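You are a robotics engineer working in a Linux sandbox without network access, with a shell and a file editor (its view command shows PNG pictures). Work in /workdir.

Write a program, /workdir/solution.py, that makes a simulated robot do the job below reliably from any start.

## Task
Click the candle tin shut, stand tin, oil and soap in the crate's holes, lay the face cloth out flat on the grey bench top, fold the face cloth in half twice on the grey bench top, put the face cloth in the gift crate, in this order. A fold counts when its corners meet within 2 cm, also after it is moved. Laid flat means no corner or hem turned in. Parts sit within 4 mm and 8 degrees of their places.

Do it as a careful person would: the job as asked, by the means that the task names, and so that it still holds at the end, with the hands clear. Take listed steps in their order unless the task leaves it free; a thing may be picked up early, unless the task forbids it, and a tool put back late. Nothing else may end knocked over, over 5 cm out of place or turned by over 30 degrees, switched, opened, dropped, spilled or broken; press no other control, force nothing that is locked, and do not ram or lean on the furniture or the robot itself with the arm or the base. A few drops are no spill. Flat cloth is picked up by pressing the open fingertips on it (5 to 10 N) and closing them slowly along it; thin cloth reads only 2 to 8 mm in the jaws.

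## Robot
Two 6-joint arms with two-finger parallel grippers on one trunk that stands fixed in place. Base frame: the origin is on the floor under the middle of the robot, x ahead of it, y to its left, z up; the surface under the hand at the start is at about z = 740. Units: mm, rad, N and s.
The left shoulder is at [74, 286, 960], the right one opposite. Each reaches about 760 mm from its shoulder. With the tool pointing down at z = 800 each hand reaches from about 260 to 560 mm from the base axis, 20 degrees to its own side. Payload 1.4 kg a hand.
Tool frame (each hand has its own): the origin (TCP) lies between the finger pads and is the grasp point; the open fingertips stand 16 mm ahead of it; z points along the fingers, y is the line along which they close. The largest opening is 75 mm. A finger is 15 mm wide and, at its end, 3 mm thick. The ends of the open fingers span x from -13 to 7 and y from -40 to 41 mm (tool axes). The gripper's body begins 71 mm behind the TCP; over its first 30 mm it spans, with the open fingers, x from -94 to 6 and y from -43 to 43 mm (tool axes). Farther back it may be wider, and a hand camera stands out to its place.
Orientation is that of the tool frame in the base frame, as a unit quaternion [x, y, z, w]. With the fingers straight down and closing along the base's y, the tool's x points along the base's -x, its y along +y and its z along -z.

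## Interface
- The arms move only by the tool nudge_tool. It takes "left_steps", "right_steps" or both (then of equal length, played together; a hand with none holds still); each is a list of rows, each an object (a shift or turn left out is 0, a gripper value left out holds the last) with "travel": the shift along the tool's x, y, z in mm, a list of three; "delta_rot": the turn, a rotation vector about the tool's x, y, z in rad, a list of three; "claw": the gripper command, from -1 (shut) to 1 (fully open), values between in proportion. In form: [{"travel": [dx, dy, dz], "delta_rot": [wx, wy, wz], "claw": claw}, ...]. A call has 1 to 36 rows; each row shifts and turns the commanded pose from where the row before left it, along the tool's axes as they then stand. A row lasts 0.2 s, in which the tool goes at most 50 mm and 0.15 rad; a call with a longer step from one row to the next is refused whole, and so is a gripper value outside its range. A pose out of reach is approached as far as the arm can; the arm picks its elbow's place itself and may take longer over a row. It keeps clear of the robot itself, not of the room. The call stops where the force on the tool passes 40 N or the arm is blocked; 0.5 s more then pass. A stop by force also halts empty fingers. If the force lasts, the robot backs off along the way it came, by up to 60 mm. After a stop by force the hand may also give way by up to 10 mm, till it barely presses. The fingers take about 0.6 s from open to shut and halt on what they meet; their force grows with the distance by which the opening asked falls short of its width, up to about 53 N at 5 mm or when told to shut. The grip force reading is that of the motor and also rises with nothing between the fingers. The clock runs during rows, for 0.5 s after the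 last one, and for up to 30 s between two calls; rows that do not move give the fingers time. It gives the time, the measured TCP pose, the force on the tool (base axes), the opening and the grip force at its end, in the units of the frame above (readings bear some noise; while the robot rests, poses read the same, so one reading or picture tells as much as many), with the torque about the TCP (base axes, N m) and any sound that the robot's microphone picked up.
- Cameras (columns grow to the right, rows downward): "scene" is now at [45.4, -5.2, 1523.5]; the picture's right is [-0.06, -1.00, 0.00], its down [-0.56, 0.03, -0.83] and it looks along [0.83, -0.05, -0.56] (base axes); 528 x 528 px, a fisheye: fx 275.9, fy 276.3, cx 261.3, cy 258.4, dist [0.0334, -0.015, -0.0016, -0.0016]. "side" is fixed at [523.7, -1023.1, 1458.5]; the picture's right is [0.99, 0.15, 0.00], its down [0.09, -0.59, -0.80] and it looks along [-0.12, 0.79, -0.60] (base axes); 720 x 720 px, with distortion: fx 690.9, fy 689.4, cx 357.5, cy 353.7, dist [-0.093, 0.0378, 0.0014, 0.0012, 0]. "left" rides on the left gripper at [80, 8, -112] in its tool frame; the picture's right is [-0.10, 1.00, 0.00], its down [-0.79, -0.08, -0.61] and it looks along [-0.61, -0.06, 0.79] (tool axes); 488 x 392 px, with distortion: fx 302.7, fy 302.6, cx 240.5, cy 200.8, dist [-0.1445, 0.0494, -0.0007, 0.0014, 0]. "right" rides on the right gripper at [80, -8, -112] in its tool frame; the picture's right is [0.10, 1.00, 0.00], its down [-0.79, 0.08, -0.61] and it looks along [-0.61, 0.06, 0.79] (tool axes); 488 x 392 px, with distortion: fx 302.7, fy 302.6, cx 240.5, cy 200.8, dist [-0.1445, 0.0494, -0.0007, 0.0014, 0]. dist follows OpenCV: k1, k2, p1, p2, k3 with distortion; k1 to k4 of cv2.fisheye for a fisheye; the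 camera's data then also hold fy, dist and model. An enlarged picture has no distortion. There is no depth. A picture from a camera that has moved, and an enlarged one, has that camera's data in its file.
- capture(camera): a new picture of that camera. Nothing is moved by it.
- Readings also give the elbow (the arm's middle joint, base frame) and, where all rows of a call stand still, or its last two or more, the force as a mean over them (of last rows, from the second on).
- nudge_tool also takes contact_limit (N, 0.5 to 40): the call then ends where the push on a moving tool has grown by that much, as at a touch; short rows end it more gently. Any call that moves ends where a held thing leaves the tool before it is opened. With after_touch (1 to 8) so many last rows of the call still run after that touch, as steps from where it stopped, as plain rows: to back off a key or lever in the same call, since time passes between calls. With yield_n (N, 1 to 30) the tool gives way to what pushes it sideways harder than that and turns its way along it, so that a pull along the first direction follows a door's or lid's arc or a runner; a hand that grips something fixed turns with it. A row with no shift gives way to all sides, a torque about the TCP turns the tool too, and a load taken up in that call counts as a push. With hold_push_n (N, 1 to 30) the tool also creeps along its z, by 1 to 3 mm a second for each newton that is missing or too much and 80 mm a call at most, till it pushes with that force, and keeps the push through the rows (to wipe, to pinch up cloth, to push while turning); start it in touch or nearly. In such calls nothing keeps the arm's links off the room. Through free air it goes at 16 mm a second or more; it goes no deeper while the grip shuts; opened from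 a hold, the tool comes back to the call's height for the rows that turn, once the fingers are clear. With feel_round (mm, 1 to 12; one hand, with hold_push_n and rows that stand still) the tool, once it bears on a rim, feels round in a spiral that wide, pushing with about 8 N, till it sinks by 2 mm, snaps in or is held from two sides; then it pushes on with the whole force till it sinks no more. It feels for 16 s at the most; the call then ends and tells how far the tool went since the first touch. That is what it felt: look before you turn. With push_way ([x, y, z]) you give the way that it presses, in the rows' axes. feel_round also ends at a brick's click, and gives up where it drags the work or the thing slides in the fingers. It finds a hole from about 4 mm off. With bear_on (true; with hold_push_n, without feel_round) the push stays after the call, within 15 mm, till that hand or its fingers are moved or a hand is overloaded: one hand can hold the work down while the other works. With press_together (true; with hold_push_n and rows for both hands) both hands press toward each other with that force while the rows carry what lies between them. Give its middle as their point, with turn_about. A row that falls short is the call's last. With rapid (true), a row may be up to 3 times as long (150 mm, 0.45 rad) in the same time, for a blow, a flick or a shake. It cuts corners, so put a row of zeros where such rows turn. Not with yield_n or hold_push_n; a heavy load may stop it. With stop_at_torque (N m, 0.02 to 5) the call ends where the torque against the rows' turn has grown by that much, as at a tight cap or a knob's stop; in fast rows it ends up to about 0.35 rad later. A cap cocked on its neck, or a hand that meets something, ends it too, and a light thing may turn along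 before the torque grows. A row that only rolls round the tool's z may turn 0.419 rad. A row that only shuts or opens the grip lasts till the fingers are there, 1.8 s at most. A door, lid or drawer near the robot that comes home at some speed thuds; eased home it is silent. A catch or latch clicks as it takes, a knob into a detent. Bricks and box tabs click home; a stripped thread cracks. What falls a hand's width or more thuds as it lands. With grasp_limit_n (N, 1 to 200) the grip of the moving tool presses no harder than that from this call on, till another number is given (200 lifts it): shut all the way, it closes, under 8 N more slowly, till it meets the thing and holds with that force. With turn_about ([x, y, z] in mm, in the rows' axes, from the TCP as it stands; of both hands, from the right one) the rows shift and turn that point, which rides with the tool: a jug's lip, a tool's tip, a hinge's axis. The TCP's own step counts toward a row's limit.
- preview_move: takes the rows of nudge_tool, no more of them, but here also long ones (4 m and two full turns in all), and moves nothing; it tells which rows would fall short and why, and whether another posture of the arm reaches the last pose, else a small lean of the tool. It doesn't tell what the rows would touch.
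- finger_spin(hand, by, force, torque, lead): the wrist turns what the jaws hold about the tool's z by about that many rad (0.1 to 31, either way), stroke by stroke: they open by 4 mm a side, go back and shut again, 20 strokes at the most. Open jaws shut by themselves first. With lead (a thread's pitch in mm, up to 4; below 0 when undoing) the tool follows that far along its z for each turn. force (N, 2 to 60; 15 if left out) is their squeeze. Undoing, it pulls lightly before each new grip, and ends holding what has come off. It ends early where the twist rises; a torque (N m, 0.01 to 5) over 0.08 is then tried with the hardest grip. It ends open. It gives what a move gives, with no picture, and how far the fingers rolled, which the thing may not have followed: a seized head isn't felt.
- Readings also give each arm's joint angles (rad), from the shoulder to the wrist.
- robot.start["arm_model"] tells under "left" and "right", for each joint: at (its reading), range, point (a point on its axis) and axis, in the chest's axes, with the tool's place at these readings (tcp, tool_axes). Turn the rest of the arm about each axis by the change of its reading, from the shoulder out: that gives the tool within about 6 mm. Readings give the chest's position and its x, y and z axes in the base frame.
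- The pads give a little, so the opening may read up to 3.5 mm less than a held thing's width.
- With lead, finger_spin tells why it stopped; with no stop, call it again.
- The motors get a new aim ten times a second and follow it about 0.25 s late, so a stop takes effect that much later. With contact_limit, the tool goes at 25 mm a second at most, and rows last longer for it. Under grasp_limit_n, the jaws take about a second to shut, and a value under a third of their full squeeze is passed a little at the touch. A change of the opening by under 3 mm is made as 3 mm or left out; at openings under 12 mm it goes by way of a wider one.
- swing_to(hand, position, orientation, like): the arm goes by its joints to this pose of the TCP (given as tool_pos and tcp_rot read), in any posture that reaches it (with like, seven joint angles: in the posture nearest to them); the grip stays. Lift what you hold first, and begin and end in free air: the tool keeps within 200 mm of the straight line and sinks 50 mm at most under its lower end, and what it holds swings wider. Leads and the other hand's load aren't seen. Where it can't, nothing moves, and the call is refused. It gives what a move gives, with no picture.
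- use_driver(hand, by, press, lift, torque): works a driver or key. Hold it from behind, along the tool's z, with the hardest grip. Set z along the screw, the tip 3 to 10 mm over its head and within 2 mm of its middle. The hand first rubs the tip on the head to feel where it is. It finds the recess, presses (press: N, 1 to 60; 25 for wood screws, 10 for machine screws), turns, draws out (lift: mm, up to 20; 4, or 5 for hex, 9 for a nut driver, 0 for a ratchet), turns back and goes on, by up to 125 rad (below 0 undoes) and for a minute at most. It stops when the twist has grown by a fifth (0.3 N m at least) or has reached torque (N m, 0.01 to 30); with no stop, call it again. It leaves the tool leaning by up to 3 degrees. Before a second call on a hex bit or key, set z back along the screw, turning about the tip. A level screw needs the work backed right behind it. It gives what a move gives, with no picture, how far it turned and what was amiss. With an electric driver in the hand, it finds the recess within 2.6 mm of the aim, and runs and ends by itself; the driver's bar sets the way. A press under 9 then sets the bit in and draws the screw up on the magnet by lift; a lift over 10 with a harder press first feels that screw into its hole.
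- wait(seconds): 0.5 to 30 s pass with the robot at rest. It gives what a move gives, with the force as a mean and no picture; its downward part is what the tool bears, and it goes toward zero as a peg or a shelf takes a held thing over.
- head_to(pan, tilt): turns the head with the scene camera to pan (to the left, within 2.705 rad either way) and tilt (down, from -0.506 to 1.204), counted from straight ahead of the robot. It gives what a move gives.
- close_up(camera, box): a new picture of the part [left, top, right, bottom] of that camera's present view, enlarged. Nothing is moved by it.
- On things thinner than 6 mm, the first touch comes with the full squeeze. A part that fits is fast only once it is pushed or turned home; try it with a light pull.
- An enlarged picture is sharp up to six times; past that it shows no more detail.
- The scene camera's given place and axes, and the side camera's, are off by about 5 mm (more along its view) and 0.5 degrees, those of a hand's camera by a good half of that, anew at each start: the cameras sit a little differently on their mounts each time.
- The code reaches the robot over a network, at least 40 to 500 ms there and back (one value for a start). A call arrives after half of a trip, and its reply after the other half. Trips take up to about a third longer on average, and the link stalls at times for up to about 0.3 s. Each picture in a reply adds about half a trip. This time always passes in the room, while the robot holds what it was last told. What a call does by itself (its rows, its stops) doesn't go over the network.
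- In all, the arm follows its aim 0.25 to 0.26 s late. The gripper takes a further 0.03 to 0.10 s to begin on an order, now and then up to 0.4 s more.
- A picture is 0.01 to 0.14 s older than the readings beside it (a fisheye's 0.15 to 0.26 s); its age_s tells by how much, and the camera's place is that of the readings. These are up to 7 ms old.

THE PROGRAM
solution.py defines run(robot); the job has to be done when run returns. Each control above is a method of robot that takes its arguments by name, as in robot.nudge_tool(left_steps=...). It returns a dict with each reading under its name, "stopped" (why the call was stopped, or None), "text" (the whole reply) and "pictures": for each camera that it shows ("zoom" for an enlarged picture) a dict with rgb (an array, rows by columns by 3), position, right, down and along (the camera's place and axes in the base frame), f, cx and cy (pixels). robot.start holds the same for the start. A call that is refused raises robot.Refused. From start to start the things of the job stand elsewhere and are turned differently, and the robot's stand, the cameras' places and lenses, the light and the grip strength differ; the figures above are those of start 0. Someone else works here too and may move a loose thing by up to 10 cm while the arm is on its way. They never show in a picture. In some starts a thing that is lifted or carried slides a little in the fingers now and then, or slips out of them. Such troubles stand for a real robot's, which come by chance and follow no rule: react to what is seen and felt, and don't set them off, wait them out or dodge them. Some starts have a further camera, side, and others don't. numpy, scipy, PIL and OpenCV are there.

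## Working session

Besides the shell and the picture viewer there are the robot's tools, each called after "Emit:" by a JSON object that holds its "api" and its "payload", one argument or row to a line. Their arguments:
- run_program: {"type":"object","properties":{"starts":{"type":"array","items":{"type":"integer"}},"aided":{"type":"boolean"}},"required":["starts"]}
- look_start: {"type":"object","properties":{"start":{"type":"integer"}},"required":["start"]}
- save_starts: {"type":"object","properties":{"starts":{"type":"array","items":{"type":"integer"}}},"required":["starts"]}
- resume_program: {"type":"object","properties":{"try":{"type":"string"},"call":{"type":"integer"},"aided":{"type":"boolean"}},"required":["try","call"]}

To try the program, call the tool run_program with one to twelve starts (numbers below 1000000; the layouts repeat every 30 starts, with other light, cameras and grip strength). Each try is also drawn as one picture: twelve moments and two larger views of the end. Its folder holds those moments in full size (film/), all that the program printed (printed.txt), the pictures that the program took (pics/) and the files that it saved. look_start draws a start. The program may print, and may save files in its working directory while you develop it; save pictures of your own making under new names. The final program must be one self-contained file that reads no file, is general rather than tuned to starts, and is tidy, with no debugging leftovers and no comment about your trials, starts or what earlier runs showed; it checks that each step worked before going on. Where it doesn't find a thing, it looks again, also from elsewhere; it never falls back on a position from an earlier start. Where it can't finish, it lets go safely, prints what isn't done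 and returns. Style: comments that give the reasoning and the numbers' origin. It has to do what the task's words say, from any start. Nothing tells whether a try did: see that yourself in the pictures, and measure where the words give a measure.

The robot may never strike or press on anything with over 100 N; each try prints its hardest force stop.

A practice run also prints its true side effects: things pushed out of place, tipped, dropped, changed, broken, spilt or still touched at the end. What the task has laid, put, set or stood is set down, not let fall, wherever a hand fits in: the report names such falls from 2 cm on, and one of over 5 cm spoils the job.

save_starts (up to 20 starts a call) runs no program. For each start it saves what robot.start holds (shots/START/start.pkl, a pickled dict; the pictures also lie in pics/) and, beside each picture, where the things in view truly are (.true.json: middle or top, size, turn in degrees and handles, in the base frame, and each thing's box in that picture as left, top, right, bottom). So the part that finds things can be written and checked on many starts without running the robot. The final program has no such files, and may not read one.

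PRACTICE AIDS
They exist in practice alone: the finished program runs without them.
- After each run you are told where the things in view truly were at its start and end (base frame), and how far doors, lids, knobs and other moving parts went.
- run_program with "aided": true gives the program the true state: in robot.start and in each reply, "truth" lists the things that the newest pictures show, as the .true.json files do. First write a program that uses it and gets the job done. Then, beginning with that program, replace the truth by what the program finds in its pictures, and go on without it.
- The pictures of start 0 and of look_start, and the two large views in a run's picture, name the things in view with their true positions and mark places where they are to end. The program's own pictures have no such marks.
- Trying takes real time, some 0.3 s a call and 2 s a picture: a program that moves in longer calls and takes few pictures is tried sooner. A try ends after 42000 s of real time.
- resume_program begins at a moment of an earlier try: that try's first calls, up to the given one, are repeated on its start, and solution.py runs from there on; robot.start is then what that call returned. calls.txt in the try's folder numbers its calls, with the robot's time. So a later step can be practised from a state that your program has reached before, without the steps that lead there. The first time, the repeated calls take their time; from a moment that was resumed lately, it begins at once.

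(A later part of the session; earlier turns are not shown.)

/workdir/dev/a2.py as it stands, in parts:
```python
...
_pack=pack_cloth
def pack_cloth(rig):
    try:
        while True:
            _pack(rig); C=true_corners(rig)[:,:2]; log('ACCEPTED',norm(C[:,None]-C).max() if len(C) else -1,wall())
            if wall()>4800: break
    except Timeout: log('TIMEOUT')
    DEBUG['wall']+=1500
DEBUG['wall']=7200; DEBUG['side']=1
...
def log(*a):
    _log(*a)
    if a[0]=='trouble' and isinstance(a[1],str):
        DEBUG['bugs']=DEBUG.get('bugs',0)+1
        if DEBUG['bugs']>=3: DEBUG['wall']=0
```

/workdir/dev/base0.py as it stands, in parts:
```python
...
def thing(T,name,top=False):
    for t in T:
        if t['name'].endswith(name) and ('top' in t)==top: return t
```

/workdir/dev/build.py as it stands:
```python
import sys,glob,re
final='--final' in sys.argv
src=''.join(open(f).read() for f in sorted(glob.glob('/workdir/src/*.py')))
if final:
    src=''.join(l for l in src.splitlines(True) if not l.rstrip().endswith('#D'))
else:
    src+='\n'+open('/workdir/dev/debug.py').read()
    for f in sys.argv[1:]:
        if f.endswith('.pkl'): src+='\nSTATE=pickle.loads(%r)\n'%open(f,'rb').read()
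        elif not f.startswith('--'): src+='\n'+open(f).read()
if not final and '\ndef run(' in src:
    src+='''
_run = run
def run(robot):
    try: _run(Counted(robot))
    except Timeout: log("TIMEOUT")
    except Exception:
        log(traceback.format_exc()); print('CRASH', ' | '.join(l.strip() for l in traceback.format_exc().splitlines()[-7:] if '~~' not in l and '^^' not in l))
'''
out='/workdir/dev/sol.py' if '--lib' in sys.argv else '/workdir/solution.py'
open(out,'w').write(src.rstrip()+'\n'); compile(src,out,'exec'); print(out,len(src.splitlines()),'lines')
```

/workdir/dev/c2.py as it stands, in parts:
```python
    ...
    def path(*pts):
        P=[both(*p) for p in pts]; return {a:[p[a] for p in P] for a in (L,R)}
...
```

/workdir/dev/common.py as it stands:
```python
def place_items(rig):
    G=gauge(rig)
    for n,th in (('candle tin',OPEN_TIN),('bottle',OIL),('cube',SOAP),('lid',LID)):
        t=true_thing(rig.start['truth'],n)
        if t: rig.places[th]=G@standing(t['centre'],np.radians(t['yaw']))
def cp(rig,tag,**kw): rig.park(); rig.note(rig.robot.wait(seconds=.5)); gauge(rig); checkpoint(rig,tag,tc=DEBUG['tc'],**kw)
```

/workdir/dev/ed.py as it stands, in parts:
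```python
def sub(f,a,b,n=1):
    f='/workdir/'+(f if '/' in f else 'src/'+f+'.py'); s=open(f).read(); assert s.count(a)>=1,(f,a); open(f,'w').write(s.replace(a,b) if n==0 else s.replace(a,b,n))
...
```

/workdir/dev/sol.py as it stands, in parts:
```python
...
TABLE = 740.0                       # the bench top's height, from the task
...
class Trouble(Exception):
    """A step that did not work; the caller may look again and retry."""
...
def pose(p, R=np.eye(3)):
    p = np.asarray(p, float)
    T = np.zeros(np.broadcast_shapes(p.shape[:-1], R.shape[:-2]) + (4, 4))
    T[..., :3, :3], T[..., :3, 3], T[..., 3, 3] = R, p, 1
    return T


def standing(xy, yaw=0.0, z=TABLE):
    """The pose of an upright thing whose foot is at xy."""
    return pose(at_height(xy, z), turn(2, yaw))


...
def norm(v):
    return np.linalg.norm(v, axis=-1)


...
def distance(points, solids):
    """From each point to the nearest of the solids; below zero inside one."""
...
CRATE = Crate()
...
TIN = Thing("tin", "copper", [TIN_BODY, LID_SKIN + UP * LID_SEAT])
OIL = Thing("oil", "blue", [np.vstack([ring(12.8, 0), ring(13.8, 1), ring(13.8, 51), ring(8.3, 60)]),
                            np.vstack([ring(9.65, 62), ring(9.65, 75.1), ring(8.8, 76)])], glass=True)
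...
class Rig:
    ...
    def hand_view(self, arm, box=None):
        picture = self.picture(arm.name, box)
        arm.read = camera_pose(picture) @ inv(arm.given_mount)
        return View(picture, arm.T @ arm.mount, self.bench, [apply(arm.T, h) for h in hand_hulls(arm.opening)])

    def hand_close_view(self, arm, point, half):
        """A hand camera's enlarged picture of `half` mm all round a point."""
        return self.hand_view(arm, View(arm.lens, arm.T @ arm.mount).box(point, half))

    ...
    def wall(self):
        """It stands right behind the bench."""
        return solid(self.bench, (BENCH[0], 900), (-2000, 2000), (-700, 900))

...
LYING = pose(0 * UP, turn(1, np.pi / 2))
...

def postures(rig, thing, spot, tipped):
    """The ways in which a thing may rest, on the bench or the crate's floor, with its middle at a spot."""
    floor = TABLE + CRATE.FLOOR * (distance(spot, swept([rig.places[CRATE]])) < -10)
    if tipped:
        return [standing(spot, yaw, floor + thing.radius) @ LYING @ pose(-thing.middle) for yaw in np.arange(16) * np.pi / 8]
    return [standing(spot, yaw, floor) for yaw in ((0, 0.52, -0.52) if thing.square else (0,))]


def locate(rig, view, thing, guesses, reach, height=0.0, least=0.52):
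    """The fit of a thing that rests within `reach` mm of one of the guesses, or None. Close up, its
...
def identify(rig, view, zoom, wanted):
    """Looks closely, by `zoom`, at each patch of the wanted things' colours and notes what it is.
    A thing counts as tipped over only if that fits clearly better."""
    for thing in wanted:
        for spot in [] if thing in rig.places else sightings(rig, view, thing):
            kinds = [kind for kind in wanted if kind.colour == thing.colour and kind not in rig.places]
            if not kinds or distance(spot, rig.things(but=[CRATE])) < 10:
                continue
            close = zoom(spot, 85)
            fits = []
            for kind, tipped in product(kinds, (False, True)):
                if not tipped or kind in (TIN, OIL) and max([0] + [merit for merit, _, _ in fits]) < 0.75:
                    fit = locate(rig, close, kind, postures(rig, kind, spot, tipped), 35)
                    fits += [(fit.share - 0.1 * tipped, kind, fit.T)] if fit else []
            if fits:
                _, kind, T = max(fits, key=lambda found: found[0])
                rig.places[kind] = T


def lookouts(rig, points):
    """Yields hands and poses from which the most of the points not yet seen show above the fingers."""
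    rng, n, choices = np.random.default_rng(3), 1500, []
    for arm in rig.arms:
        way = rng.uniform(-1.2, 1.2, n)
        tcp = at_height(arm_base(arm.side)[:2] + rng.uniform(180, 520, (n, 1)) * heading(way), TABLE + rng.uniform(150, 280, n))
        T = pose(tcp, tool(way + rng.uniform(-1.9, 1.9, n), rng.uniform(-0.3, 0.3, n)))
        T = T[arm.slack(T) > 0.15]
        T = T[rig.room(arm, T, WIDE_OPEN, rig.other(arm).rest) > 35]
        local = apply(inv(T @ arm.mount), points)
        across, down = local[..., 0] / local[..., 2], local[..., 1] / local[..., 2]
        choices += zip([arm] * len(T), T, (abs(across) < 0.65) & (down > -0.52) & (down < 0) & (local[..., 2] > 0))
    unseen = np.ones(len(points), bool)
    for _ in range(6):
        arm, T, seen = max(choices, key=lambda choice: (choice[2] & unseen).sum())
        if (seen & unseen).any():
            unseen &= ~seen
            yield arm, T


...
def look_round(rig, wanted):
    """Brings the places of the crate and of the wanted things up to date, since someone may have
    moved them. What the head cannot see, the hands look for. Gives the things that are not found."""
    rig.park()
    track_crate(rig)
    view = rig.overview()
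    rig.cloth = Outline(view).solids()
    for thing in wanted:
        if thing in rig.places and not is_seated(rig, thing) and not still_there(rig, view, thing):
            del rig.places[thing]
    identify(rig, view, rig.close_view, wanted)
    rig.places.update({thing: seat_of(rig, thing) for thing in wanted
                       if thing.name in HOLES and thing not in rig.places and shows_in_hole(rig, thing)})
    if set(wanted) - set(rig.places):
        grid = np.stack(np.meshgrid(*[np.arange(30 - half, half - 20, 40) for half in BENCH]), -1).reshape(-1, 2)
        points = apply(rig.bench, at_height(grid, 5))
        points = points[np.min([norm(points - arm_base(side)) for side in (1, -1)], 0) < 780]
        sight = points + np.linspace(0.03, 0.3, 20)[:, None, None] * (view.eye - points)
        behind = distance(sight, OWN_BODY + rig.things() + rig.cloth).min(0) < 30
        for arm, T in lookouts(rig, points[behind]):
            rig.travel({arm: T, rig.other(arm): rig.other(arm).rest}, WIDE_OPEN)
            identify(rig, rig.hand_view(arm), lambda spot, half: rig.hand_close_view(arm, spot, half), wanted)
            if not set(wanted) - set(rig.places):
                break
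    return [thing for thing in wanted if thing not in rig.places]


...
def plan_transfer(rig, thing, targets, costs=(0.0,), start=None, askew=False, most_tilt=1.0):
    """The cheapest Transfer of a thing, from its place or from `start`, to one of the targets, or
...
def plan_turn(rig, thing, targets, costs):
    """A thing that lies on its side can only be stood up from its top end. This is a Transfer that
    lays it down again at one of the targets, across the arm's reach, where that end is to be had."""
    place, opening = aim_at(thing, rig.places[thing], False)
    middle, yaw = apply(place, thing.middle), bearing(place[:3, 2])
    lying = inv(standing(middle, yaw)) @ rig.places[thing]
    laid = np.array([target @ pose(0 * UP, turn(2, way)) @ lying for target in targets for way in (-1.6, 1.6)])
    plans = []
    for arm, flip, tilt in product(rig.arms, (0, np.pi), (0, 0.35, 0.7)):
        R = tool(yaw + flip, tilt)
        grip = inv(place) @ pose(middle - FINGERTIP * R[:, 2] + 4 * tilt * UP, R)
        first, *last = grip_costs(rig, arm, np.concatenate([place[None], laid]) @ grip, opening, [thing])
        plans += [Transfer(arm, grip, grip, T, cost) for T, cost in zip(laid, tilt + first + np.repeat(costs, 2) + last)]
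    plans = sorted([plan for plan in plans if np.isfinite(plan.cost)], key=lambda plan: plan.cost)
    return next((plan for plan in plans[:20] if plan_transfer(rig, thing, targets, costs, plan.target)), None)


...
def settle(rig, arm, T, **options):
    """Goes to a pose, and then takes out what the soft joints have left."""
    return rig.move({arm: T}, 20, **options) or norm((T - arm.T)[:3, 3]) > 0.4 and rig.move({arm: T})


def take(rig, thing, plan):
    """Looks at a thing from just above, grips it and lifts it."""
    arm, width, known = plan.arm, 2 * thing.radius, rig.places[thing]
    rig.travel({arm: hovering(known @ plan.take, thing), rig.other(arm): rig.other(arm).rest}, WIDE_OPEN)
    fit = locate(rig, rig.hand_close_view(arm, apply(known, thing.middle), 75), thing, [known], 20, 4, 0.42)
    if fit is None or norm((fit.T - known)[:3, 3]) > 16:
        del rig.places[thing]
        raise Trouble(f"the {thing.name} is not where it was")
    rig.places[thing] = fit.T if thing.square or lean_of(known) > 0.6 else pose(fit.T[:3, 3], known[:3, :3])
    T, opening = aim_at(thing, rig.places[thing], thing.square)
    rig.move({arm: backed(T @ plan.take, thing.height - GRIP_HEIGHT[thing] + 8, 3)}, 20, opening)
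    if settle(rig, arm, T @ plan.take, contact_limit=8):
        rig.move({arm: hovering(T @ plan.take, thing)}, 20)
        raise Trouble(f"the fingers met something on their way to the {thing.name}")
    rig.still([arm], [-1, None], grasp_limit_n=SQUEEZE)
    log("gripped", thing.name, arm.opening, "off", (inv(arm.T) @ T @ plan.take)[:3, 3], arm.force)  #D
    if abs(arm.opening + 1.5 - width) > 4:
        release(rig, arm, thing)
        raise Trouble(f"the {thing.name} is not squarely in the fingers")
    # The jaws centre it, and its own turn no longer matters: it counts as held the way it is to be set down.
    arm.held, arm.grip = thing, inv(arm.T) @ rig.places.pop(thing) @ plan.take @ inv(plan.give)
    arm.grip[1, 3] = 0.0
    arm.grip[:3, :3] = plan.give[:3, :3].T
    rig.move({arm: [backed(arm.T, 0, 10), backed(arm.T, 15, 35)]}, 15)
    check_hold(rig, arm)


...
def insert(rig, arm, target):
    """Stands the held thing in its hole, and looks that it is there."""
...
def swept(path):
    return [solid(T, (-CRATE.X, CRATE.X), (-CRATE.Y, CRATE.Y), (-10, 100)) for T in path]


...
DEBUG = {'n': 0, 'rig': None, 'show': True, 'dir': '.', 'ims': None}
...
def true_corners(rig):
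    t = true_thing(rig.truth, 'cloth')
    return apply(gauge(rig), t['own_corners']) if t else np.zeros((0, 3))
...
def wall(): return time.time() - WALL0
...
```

View /workdir/dev/m1.png

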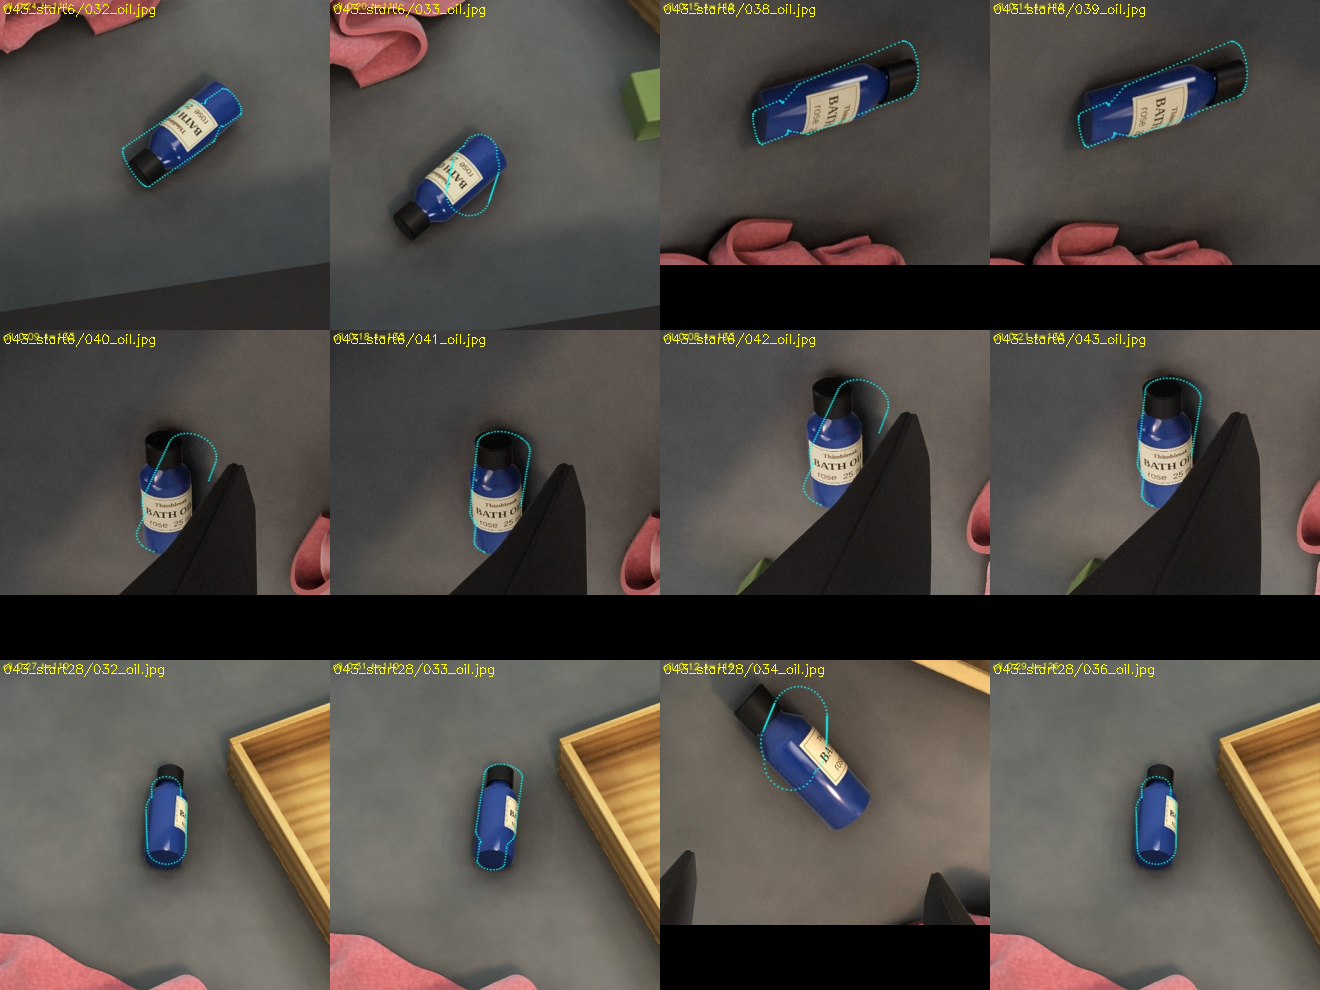

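```bash
cd /workdir; cat > /tmp/e.py <<'EOF'
import sys; sys.path.insert(0,'/workdir/dev')
from ed import sub
sub('45_finding','''def postures(rig, thing, spot, tipped):
    """The ways in which a thing may rest, on the bench or the crate's floor, with its middle at a spot."""
    floor = TABLE + CRATE.FLOOR * (distance(spot, swept([rig.places[CRATE]])) < -10)
    if tipped:
        return [standing(spot, yaw, floor + thing.radius) @ LYING @ pose(-thing.middle) for yaw in np.arange(16) * np.pi / 8]
''','''def postures(rig, thing, spot, lying):
    """The ways in which a thing may rest, on the bench or the crate's floor, with its middle at a
    spot. Colour doesn't tell its ends apart, so `lying` (1 to 4) names a quarter of the directions."""
    floor = TABLE + CRATE.FLOOR * (distance(spot, swept([rig.places[CRATE]])) < -10)
    if lying:
        yaws = (lying + np.arange(4) / 4) * np.pi / 2
        return [standing(spot, yaw, floor + thing.radius) @ LYING @ pose(-thing.middle) for yaw in yaws]
''')
sub('45_finding','''            for kind, tipped in product(kinds, (False, True)):
                if not tipped or kind in (TIN, OIL) and max([0] + [merit for merit, _, _ in fits]) < 0.75:
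                    fit = locate(rig, close, kind, postures(rig, kind, spot, tipped), 35)
                    fits += [(fit.share - 0.1 * tipped, kind, fit.T)] if fit else []
''','''            for lying, kind in product(range(5), kinds):
                if not lying or kind in (TIN, OIL) and max([0] + [merit for merit, _, _ in fits]) < 0.75:
                    fit = locate(rig, close, kind, postures(rig, kind, spot, lying), 35)
                    fits += [(fit.share - 0.1 * (lying > 0), kind, fit.T)] if fit else []
''')
sub('45_finding','''def lookouts(rig, points):''','''def look_by_hand(rig, arm, wanted):
    identify(rig, rig.hand_view(arm), lambda spot, half: rig.hand_close_view(arm, spot, half), wanted)


def lookouts(rig, points):''')
sub('45_finding','''            identify(rig, rig.hand_view(arm), lambda spot, half: rig.hand_close_view(arm, spot, half), wanted)
''','''            look_by_hand(rig, arm, wanted)
''')
sub('50_placing','''        del rig.places[thing]
        raise Trouble(f"the {thing.name} is not where it was")
''','''        del rig.places[thing]
        if thing in (TIN, OIL):         # one that lies pointing away from the head looks much like one that stands
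            look_by_hand(rig, arm, [thing])
        raise Trouble(f"the {thing.name} is not where it was")
''')
sub('50_placing','''    if settle(rig, arm, T @ plan.take, contact_limit=8):
''','''    if settle(rig, arm, T @ plan.take, contact_limit=8) and norm((T @ plan.take - arm.T)[:3, 3]) > 4:
''')
sub('50_placing','''    plans = sorted([plan for plan in plans if np.isfinite(plan.cost)], key=lambda plan: plan.cost)
    return next((plan for plan in plans[:20] if plan_transfer(rig, thing, targets, costs, plan.target)), None)
''','''    plans = sorted([plan for plan in plans if np.isfinite(plan.cost)], key=lambda plan: plan.cost)[:20]
    pairs = [(plan, plan_transfer(rig, thing, targets, costs, plan.target)) for plan in plans]
    plans = [plan._replace(cost=plan.cost + then.cost + rig.chance.normal(0, 0.15)) for plan, then in pairs if then]
    return min(plans, key=lambda plan: plan.cost, default=None)
''')
EOF
python3 /tmp/e.py; python3 dev/build.py --lib; cat src/65_laying.py src/70_folding.py
```

```text
/workdir/dev/sol.py 3077 lines


# ---------------------------------------------------- laying the cloth flat
SQUARE = [(-15, -150), (285, -150), (285, 150), (-15, 150)]        # the flat cloth, from its held hem
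HEMS = at_height(along_loop(np.array(SQUARE, float), 30)[0], 10)
HANDY = np.array([400.0, 80.0])     # where both hands reach the flat cloth best
INSET = 13.0            # a pinch this far from a hem has its outer finger on the bench beside it
UNROLL = (12, 3, 4)     # the drift with which such a pinch is let go
APART = (0, 14, 0)


def folding_costs(rig, middles):
    """What it costs the two hands to fold a cloth along the x of frames at its middle. It may come
    to lie 20 mm off, so they keep well away from the robot's body."""
    total = abs(yaw_of(middles) + 0.1) * 1.2
    for arm, (x, free) in product(rig.arms, ((-130, 0.0), (115, 1.0))):
        options = [holding(arm, middles, (x, 132 * arm.side), R, free, 0.0, 0.08) for R, _ in closing_along(0)]
        total = total + np.min([cost + np.maximum(32 - arm.leeway(T), 0) ** 2 / 200 for T, cost in options], 0)
    return total


def can_lay(rig, sites):
    """On which of the sites two hands can lay a hem down, clear of the wall, the robot and each other."""
    frames, left = stations(sites, [(325, 330), (0, 2)]), np.sign(sites[:, 1, 1])[:, None, None]
    options = []
    for arm in rig.arms:
        options.append([holding(arm, frames, left * (0, 132 * arm.side), R, 1.0, 0.6, 0.16) for R, _ in closing_along(0)])
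        for T, cost in options[-1]:
            cost[(gap(arm.body(T, 38.0), [rig.wall()]) < (9, WALL_ROOM + 2)) | (arm.leeway(T) < 9)] = np.inf
    return np.any([(np.isfinite(a + b) & (apart(rig.arms[0], A, rig.arms[1], B, 38.0) > 9)).all(-1)
                   for (A, a), (B, b) in product(*options)], 0)


def flat_sites(rig, but=()):
    """Places for the flat cloth, and their costs: those of folding it there, away from the robot."""
    sites = free_sites(rig, SQUARE, [(350, -150), (350, 150)], HANDY, but=but)
    middles = apply(sites, [(135, 0, 0)])[:, 0]
    yaws = wrap(yaw_of(sites) + 0.3, QUARTER) - 0.3
    costs = folding_costs(rig, standing(middles, yaws)) + norm(middles[:, :2] - HANDY) / 100
    costs += np.maximum(70 - distance(apply(sites, HEMS), rig.things(but)).min(-1), 0) / 30
    best = np.argsort(costs)[:np.isfinite(costs).sum()]
    best = best[np.unique(np.geomspace(1, len(best), 700).astype(int) - 1)] if len(best) else best
    best = best[can_lay(rig, sites[best])] if len(best) else best
    if not len(best):
        raise NoWay("there is no room on the bench for the cloth within both hands' reach")
    return sites[best], costs[best]


def corner_spot(corner, hem, reach):
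    """Where to pinch a corner, next to its edge `hem`, with fingertips that stand within `reach`."""
    inward = np.array([-hem[1], hem[0]]) * (1 if hem is corner.first else -1)
    if corner.angle < 1.1:          # a narrow tip is simply taken between the fingers
        return corner.xy + (reach + 8) * hem + 12 * inward
    return corner.xy + reach * (hem / np.tan(min(corner.angle, 2.0) / 2) + inward)


def hem_pairs(outline):
    """Pairs of corners with what may be a hem between them, each with its merit. One of them may
    be turned under: that still opens the cloth far enough to show a better hem."""
    pairs = []
    for a, b in permutations(outline.corners, 2):
        length, edge = norm(b.xy - a.xy), outline.edge(a.index, b.index)
        bow = abs(cross2(edge - a.xy, unit(b.xy - a.xy))).max()
        if CLOTH - 90 < length < CLOTH + 15 and bow < 38:
            merit = np.clip(sorted((a.merit, b.merit)), -1, 2.5) @ (0.6, 0.4)
            if outline.area > 0.8 * CLOTH ** 2:
                merit -= abs(a.angle - QUARTER) + abs(b.angle - QUARTER)
            pairs.append((merit - bow / 25 - max(CLOTH - 15 - length, 0) / 50, a, b))
    return pairs


def plan_hem_lay(rig, outline, a, b, sites, costs, across=0.2):
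    """Both hands take a hem by its corners, let the cloth hang and draw it out over the bench."""
    opening = 38.0 if outline.area > 0.8 * CLOTH ** 2 else 33.0
    spots = [corner_spot(a, a.first, opening / 2 + 5), corner_spot(b, b.second, opening / 2 + 5)]
    start = standing(np.mean(spots, 0), bearing(spots[1] - spots[0]) + QUARTER)
    half = norm(spots[1] - spots[0]) / 2
    # The ridge that a pinch raises takes some cloth; wrinkles in the hem give some back.
    wide = half - 8 + np.clip((CLOTH - norm(b.xy - a.xy)) / 2, 0, 6)
    grips = closing_along(0) + closing_along(QUARTER, across)       # it buckles badly on the bias
    pinches = [Pinch((0, side * half), (0, side * wide), grips, opening) for side in (1, -1)]
    # The hands travel farther than they sink, so that the cloth is drawn taut behind them.
    lay = [(325, 330), (320, 285), (265, 240), (185, 160), (110, 82), (55, 30), (22, 10), (0, 2)]
    return plan_carry(rig, start, pinches, [(5, 40), (60, 180), (90, 320)],
                      sites, costs + 0.5 * (sites[:, 0, 0] > 0), lay, 0.6)


def plan_turn_over(rig, a, b, sites, costs):
    """Takes a hem of the open cloth and lays it out upside down. The hem's flap then lies on top,
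    where it unrolls by itself, and the next hem to be taken is the other one."""
    start = edge_frame(a.xy, b.xy) @ pose([INSET, 0, 0])
    half = norm(b.xy - a.xy) / 2 - 16
    pinches = [Pinch((0, side * half), (0, side * (half + 2)), closing_along(0), 36.0) for side in (1, -1)]
    lay = [(-315, 320), (-310, 275), (-255, 230), (-178, 155), (-105, 82), (-52, 36), (-20, 20), (0, 14)]
    sites = sites @ pose([29, 0, 0], turn(2, np.pi))
    return plan_carry(rig, start, pinches, [(5, 40), (50, 180), (60, 315)],
                      sites, costs + 0.5 * swerve(start, sites), lay, 0.3)


def plan_corner_lay(rig, corner, home, askew, clearance=22, avoid=()):
    """One hand lets the cloth hang from a corner. Drawn out sideways from there it lies doubled
    along its diagonal, as a triangle with two hems free."""
    inward = unit(corner.first + corner.second)
    start = standing(corner.xy + 29 * inward, bearing(inward))
    grips = closing_along(QUARTER, askew) + closing_along(QUARTER / 2, 0.5) + closing_along(-QUARTER / 2, 0.5)
    plans = []
    for side in (1, -1):        # the side of the track on which the triangle's apex comes to lie
        triangle = [(-20, 0), (255, 125 * side), (385, -135 * side)]
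        sites = free_sites(rig, triangle, [(440, -70), (440, 70)], home, clearance, avoid=avoid)
        costs = norm(apply(sites, [(200, 0, 0)])[:, 0, :2] - home) / 100 + 1 - side * sites[:, :2, 1] @ unit(home)
        best, yaw = np.argsort(costs)[:200], -side * QUARTER
        lay = [(420, 410, yaw), (420, 350, yaw), (330, 220, yaw), (220, 110, 0.9 * yaw), (100, 35, 0.7 * yaw), (0, 8, 0.5 * yaw)]
        plans.append(plan_carry(rig, start, [Pinch((0, 0), (0, 0), grips, 36.0)],
                                [(5, 40), (60, 200), (100, 400)], sites[best], costs[best], lay))
    return cheapest(plans)


def plan_fetch(rig, outline, home, avoid=()):
    """Where no corner is to be had, as in the crate, one hand takes the cloth by its middle and
    sets it down in the open. The fingertips begin above a stack of four layers."""
    start = standing(outline.centre, yaw_of(rig.places[CRATE]), TABLE + 17)
    sites = free_sites(rig, rectangle(100, 100, 0)[:, :2], [(140, -60), (140, 60)], home, avoid=avoid)
    costs = norm(sites[:, :2, 3] - home) / 100 + 0.2 * swerve(start, sites)
    best = np.argsort(costs)[:200]
    return plan_carry(rig, start, [Pinch((0, 0), (0, 0), tilted_along(0) + tilted_along(QUARTER), 65.0)],
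                      [(0, 40), (0, 270)], sites[best], costs[best], [(60, 280), (50, 110), (0, 30)])


def smooth_corners(rig, outline):
    """Strokes the ends of the shortest hem apart, where pinches have left it wrinkled."""
    k = np.argmin(outline.sides)
    points = np.roll(outline.rim[outline.quad], -k, 0)
    for corner, other, beyond in (points[[0, 1, 3]], points[[1, 0, 2]]):
        out = unit(corner - other)
        stroke(rig, corner - 14 * out + 12 * unit(beyond - corner), out * ((CLOTH - outline.sides[k]) / 2 + 4), LAYER)


def rate_corners(rig, outline, last, missed):
    """Adds what is known to the corners' merits. Hung from any point, the cloth's lowest point is a
    real corner: so the end away from the `last` hold comes next. Spots that were `missed` are shunned."""
    def rated(corner):
        misses = sum(norm(spots - corner.xy).min() < 60 for spots in missed)
        known = [norm(xy - corner.xy) < 60 for xy in rig.real_corners]
        return corner._replace(merit=corner.merit + (1.5 if any(known) else -0.7 * bool(known)) - 0.5 * misses ** 2)

    outline.corners = [rated(corner) for corner in outline.corners]
    return sorted(outline.corners, key=lambda c: rig.chance.normal(0, 0.2) - c.merit + 2 * (norm(c.xy - last) < 60))


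def plan_opening(rig, outline, sites, costs, last, stuck, missed):
    """The next carry that opens the cloth, by a hem if one shows and else by a corner, and the
    drift to let go with. `stuck` counts the carries that have changed nothing."""
    corners, home = rate_corners(rig, outline, last, missed), apply(sites[0], (135, 0, 0))[:2]
    opened, noise = outline.area > 0.8 * CLOTH ** 2, 0.1 + 0.2 * min(stuck, 2)
    pairs = [(merit + rig.chance.normal(0, noise) - 2 * (norm((a.xy + b.xy) / 2 - last) < 90), a, b)
             for merit, a, b in hem_pairs(outline)]
    pairs = [pair for pair in pairs if pair[0] > -1.3 and len(missed) < 3]
    for _, a, b in sorted(pairs, key=lambda pair: -pair[0])[:4]:
        log("hem", a.xy, b.xy, _)  #D
        if opened and (carry := plan_turn_over(rig, a, b, sites, costs)):
            return carry, UNROLL
        if (opened or stuck % 3 < 2) and (carry := plan_hem_lay(rig, outline, a, b, sites, costs)):
            return carry, APART
    for corner in corners[:5] if len(missed) % 5 < 4 else ():
        log("corner", corner.xy, corner.merit)  #D
        if carry := plan_corner_lay(rig, corner, home, len(missed) % 2):
            return carry, APART
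    if carry := plan_fetch(rig, outline, home):
        return carry, APART
    raise NoWay("no hand can lay the cloth out from where it lies")


def lay_flat(rig, anew=False):
    """Lays the cloth out again and again until it is seen to lie flat; with `anew` at least once."""
    sites, costs = flat_sites(rig)
    last, missed, stuck, area, smoothed = np.zeros(2), [], 0, 0.0, anew
    for k in range(12):
        outline = look_at_cloth(rig)
        if outline.lies_flat() and k >= anew:
            return outline
        budget()  #D
        smoothed = not smoothed and outline.lies_flat(40)
        if smoothed:
            with rig.attempt():
                smooth_corners(rig, outline)
            continue
        stuck = stuck + 1 if abs(outline.area - area) < 0.08 * CLOTH ** 2 else 0
        area = outline.area
        carry, drift = plan_opening(rig, outline, sites, costs, last, stuck, missed)
        log_carry(carry)  #D
        with rig.attempt():
            carry.run().let_go(drift)
            last, rig.real_corners = carry.site[:2, 3], []
        missed = missed + [np.array([fingertips(way[2])[:2] for way in carry.down.values()])] if rig.trouble else []
    raise Trouble("the cloth would not lie flat")


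# -------------------------------------------------------- folding the cloth
MEET = 20.0                         # how near the corners have to be, from the task

# The cloth folded twice: its corners from the bottom layer up, how far each may be off, the two
# directions that point out of it there (away from the second fold and from the first), and what it lies on.
Stack = namedtuple("Stack", "corners doubt axes floor")
FOLDED_DOUBT = np.array([(3.5, 3.0), (3.0, 3.0), (3.5, 3.0), (1.5, 1.5)])
STOWED_DOUBT = np.array([(6.0, 7.0), (4.0, 4.5), (4.0, 4.0), (1.5, 1.5)])
SETTLING = np.array([(2, -4), (2, -5), (3, -5), (0, 0)])       # how hanging from a pinch shifts its corners
# Its open end then hangs down by 73 mm. Lowered like that, the bottom layer would be tucked under.
# So it is let down outside the crate and drawn in over the wall, which turns it outward.
STOW_LIFT = [(0, 40), (10, 175)]
STOW_LAY = [(x, height, 0, x / 13) for x, height in
            [(132, 180)] * 3 + [(132, 102), (108, 80), (60, 58), (42, 46), (25, 35), (12, 27), (0, 22)]]


def edge_frame(left, right):
    return standing((left + right) / 2, bearing(left - right) - QUARTER)


def near_first(rig, outline):
    """The four corners, anticlockwise from the left end of the hem that is the easiest to fold over."""
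    orders = [np.roll(outline.rim[outline.quad], -k, 0) for k in range(4)]
    yaws = np.array([yaw_of(edge_frame(a, b)) for a, b, _, _ in orders])
    return orders[np.argmin(np.minimum(folding_costs(rig, standing(outline.centre, yaws)), 9) + 0.1 * abs(yaws))]


def plan_first_fold(rig, corners, drag, aside):
    """Draws the cloth so far towards the robot, then lifts its near hem over to the far one, in an
    arc so low that it drags no more. Held 60 mm high, the hem reaches 22 mm less far."""
    a, b, c, d = corners
    half = norm(a - b) / 2 - 16
    pinches = [Pinch((0, y * half), (0, y * (half - 4)), tilted_along(0), 36.0) for y in (1, -1)]
    lift = [(0, 30), (min(22 - drag, 0), 60)] if drag else [(22, 30)]
    lift += [(62 - drag, 75), (110 - drag, 90)]
    return plan_carry(rig, edge_frame(a, b) @ pose([INSET, 0, 0]), pinches, lift,
                      (edge_frame(d, c) @ pose([-60 - drag, aside, 0]))[None], np.zeros(1), [(-62, 74), (-22, 43), (0, 18)])


def fold_once(rig, outline, aside=-7.5):
    """Both hands carry the near hem over to the far one. The pinch drags the cloth by a varying
    amount, so each hand looks at its far corner just before the layers touch; after that they
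    cling together. Gives the four corners: right below, right above, left above, left below."""
    a, b, c, d = corners = near_first(rig, outline)
    axes = ahead, left = edge_frame(d, c)[:2, :2].T
    # The second fold needs the strip's middle within about 450 mm, and all of it on the bench.
    room = min((apply(inv(rig.bench), at_height([a + d, b + c], 0) / 2)[:, 0].min() + BENCH[0] - 30)
               / (ahead @ rig.bench[:2, 0]), (c + d)[0] / 2 - 75 - 450)
    drags = [drag for drag in np.arange(min(room, 130), 25, -25)] + [0]
    carry, drag = next(((carry, drag) for drag in drags for carry in [plan_first_fold(rig, corners, drag, aside)] if carry),
                       (None, 0))
    if carry is None:
        raise NoWay("the hands cannot fold the cloth where it lies")
    log("drag", drag)  #D
    below = {arm: corner - (11 + drag) * ahead for arm, corner in zip(rig.arms, (d, c))}

    def aim():
        misses = []
        for arm in rig.arms:
            view = rig.hand_view(arm)
            below[arm] = lying_corner(view, below[arm], ahead, arm.side * left)
            save_view(rig, view, "f1_hand", corner=below[arm], u=ahead, w=arm.side * left)  #D
            # The unrolled corner comes to lie about 40 mm ahead of the fingertips. It is aimed 4 mm
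            # beyond the lower one, since stowing draws the inner layers back.
            misses.append(axes @ (below[arm] - fingertips(carry.tracks[arm][-1])[:2]) - (36, -aside))
        misses = np.array(misses)
        misses[:, 1] = misses[:, 1].mean()      # the hem does not stretch
        log("aim", misses.ravel())  #D
        return dict(zip(rig.arms, misses @ axes))

    watch(rig, carry, "f1", edge_frame(d, c) @ pose([-drag, 0, 0]), (a, b, c, d))  #D
    carry.run(aim).let_go(UNROLL)
    rig.real_corners = list(below.values())
    pairs = []
    for arm, view in zip(rig.arms, look_down(rig, {arm: at_height(xy, TABLE + 12) for arm, xy in below.items()})):
        out = np.array([ahead, arm.side * left])
        envelope = lying_corner(view, below[arm], *out, 14)
        above = top_corner(view, envelope, *out, 14) + 2 * ahead       # its rounded edge reads that much short
        # Where the lower layer does not stick out, it lies where it was seen before.
        hidden = out @ (envelope - above) < 3
        pairs.append([above, envelope + (hidden * np.minimum(out @ (below[arm] - envelope), 0)) @ out])
        save_view(rig, view, "f1_down", corner=below[arm], u=out[0], w=out[1], found=pairs[-1], envelope=envelope)  #D
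    log("pairs", ints(np.diff(pairs, axis=1)[:, 0] @ axes.T))  #D
    if norm(np.diff(pairs, axis=1)).max() > MEET + 1:
        raise Trouble("the corners of the first fold do not meet")
    return np.array(pairs[1][::-1] + pairs[0])


def plan_second_fold(rig, corners, inside=68.0):
    """Plans to carry the strip's left end over to the right one, and gives the Stack to be expected."""
    taken = corners[2:].mean(0)
    yaw = bearing(corners[:2].mean(0) - taken)
    axes = turn(2, yaw)[:2, :2].T
    inset = 18 + ((corners[2:] - taken) @ axes[0]).min()
    # The strip is dragged a little, and its unrolled end comes to lie 26 mm farther from the
    # fingertips than it was. It is aimed 7 mm aside, since the top layer creeps out when it is stowed.
    still = corners[:2] + (-7.5, 3) @ axes
    start = standing(taken, yaw) @ pose([inset, -inside, 0])
    site = standing(still.mean(0), yaw) @ pose([-26 - inset, -7 - inside, 0])
    span = norm((site - start)[:2, 3])
    carry = plan_carry(rig, start, [Pinch((0, 0), (0, 0), tilted_along(0), 48.0)],
                       [(0.1 * span, 30), (0.28 * span, 0.29 * span), (0.5 * span, 0.4 * span)], site[None], np.zeros(1),
                       [(-0.28 * span, 0.29 * span + 15), (-0.1 * span, 55), (0, 30)])
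    if carry is None:
        raise NoWay("no hand can fold the cloth again where it lies")
    # The inner layer has the shorter way round the fold, and comes out 21 mm longer.
    inner = (axes @ (corners[2] - corners[3]) * (-1, 1) + (21, 0)) @ axes
    return carry, Stack(np.vstack([still, still.mean(0) + np.outer((0.5, -0.5), inner)]), FOLDED_DOUBT, axes, TABLE)


def fold_again(rig, corners):
    """Gives the Stack as seen, and the chance that its corners meet."""
    carry, stack = plan_second_fold(rig, corners)
    watch(rig, carry, "f2", standing(corners[0], yaw_of(carry.start)))  #D
    carry.run().let_go((12, 0, 4), 44.0)
    return inspect(rig, stack, (0, 0, 1, 1))


def sight_stack(rig, stack):
    """Where the folded cloth's top corner is, and the corner of all its layers together."""
    outline, out = look_at_cloth(rig, 4, stack.floor), stack.axes.sum(0)
    extent = np.ptp(outline.rim @ stack.axes.T, axis=0)
    log("extent", extent, outline.area / CLOTH ** 2)  #D
    trace(rig, "after")  #D
    if abs(extent - CLOTH / 2).max() > 45:
        raise Trouble("the cloth does not lie folded in four")
    within_crate = abs(apply(inv(rig.places[CRATE]), at_height(outline.rim, 0))[:, :2]) < (CRATE.X + 6, CRATE.Y + 6)
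    if stack.floor > TABLE + 1 and not within_crate.all():
        raise Trouble("the cloth does not lie within the crate")
    guess, height = outline.rim[np.argmax(outline.rim @ out)], stack.floor - TABLE + 3.5 * LAYER
    point = at_height(guess - 8 * out, stack.floor + 15)
    # The right hand has measured the lower corners, so it sees best how the upper ones lie to them.
    arm = min(rig.arms, key=lambda arm: overhead(rig, arm, point, rig.other(arm).rest)[1] + 15 * arm.side)
    view, = look_down(rig, {arm: point})
    rim = Outline(view, 4, stack.floor).rim
    envelope = lying_corner(view, rim[np.argmax(rim @ out - 0.5 * np.maximum(norm(rim - guess) - 30, 0))], *stack.axes, height)
    top = top_corner(view, envelope, *stack.axes, height)
    save_view(rig, view, "q_down", envelope=envelope, top=top, u=stack.axes[0], w=stack.axes[1], stack=tuple(stack), idx=DEBUG.get("idx"), arm=arm.name, extent=extent, guess=guess)  #D
    return top, envelope


def judge(stack, envelope):
    """Of the ways in which the corners may lie, those that fill the envelope: gives the Stack that
    they make on average, and the share of them in which all four corners meet."""
    ways = stack.corners @ stack.axes.T + stack.doubt * np.random.default_rng(6).normal(size=(40000, 4, 2))
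    misfit = norm(ways.max(1) - stack.axes @ envelope) / 2.5
    weights = np.exp(-misfit ** 2 / 2) + 1e-9
    meet = norm(ways[:, :, None] - ways[:, None]).max((1, 2)) < MEET
    corners = np.average(ways, 0, weights) @ stack.axes
    return stack._replace(corners=corners), weights @ meet / (weights.sum() + 2)


def inspect(rig, stack, moved=(1, 1, 1, 1)):
    """Looks at the folded cloth, whose `moved` layers go by where its top one is seen. Gives it as
    seen, and the chance that its corners meet."""
    rig.real_corners = [stack.corners[3]]
    top, envelope = sight_stack(rig, stack)
    stack, chance = judge(stack._replace(corners=stack.corners + np.outer(moved, top - stack.corners[3])), envelope)
    log("CHANCE", chance, ints((stack.corners - top) @ stack.axes.T), "env", ints(stack.axes @ (envelope - top)))  #D
    return stack, chance


def stow_start(stack):
    """One wide pinch takes all four layers, in a ridge along the second fold."""
    return standing(stack.corners.mean(0) - (95, 66) @ stack.axes, bearing(stack.axes[0]), stack.floor + 12)


def bay_sites(crates):
    """The three sites in a crate's bay: one for each wall that the cloth may come in over."""
    return crates[..., None, :, :] @ pose(BAY, turn(2, np.arange(1, 4) * QUARTER)) @ pose([-20, 0, 0])


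def plan_stow(rig, stack):
    start, sites = stow_start(stack), bay_sites(rig.places[CRATE])
    return plan_carry(rig, start, [Pinch((0, 0), (0, 0), tilted_along(0), WIDE_OPEN)], STOW_LIFT,
                      sites, swerve(start, sites) / 20, STOW_LAY)


def stowing_costs(rig, stack, crates):
    """Roughly what stowing would cost with the crate at each of these poses."""
    start, frames = stow_start(stack), stations(bay_sites(crates), [STOW_LAY[0], STOW_LAY[3], STOW_LAY[-1]])
    best = np.full(len(crates), np.inf)
    for arm, (R, penalty) in product(rig.arms, tilted_along(0)):
        first, swing = holding(arm, start, (0, 0), R, 0.0)
        if np.isfinite(swing) and arm.leeway(first) > 7:
            T, cost = holding(arm, frames, (0, 0), R, 1.0, 0.0, 0.16)
            near_wall = gap(arm.body(T, 20.0), [rig.wall()]) < (14, 14, WALL_ROOM + 8)
            cost = np.where(near_wall | (arm.leeway(T) < 15), np.inf, cost) @ (0.15, 0.15, 1)
            best = np.minimum(best, penalty + swing + (cost + swerve(start, frames[..., -1, :, :]) / 20).min(-1))
    return best


def stow(rig, stack):
    """Puts the folded cloth in the crate's bay, and gives the Stack to be expected there. At full
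    stretch the hand has to swing while it lays the cloth down, so the crate is slid nearer first."""
    for enough in (0.36, 0.6, np.inf, None):
        look_round(rig, [])
        carry, goals = plan_stow(rig, stack), nearby_crates(rig)
        if enough is None or carry and carry.cost < enough:
            break
        goals = goals[np.argsort(beyond_reach(goals, [BAY], 540), kind="stable")[:1200]]
        costs = stowing_costs(rig, stack, goals)
        costs[(rows_needed(rig.places[CRATE], goals, 20) < 2) | (costs > (carry.cost - 0.15 if carry else 9))] = np.inf
        log("stow slide", carry and carry.cost, costs.min())  #D
        if not plan_drag(rig, goals, 6 * costs):
            break
        with rig.attempt():
            slide_crate(rig, goals, 6 * costs)
    if carry is None:
        raise NoWay("no hand can carry the folded cloth to the crate")
    watch(rig, carry, "st", carry.start)  #D
    carry.run().press_open()
    moved = carry.site @ inv(carry.start)
    corners = apply(moved, at_height(stack.corners + SETTLING @ stack.axes, 0))[:, :2]
    return Stack(corners, STOWED_DOUBT, stack.axes @ moved[:2, :2].T, carry.site[2, 3])


def square_up(rig, stack):
    """Layers that stick out beyond the top one at the open end are evened out as in a stack of
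    paper: the cloth is slid against the crate's wall. Gives the chance that the corners meet."""
    stack, chance = inspect(rig, stack)
    out, aside = stack.axes
    for _ in range(2):
        top, crate = stack.corners[3], rig.places[CRATE]
        proud = (stack.corners - top) @ out
        if chance > 0.95 or proud.max() < 8:
            break
        to_wall = abs(out @ crate[:2, :2]) @ BAY_SIZE / 2 - out @ (top - apply(crate, BAY)[:2])
        rewatch(rig, stack, 0, to_wall)  #D
        with rig.attempt():     # the top layer trails the aim by some 9 mm, so it just arrives
            stroke(rig, top - 30 * out - 44 * aside, (to_wall + 6) * out, stack.floor - TABLE + 4.5 * LAYER, 3.5)
            stack = stack._replace(corners=stack.corners + np.outer(to_wall - 5 - np.maximum(proud - 3, 0), out),
                                   doubt=stack.doubt * (0.6, 1))
        stack, chance = inspect(rig, stack)
    return chance
```

```bash
cd /workdir; python3 - <<'EOF'
s=open('dev/a2.py').read()
a=s.index('    try:\n        while True:'); b=s.index("    DEBUG['wall']+=1500")
s=s[:a]+'''    try:
        _pack(rig); C=true_corners(rig)[:,:2]; log('ACCEPTED',norm(C[:,None]-C).max() if len(C) else -1,wall())
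    except Timeout: log('TIMEOUT')
'''+s[b:]
open('dev/a2.py','w').write(s)
EOF
python3 dev/build.py dev/common.py dev/a2.py; cp -r src /tmp/src_batchD
```

```text
/workdir/solution.py 3116 lines
```

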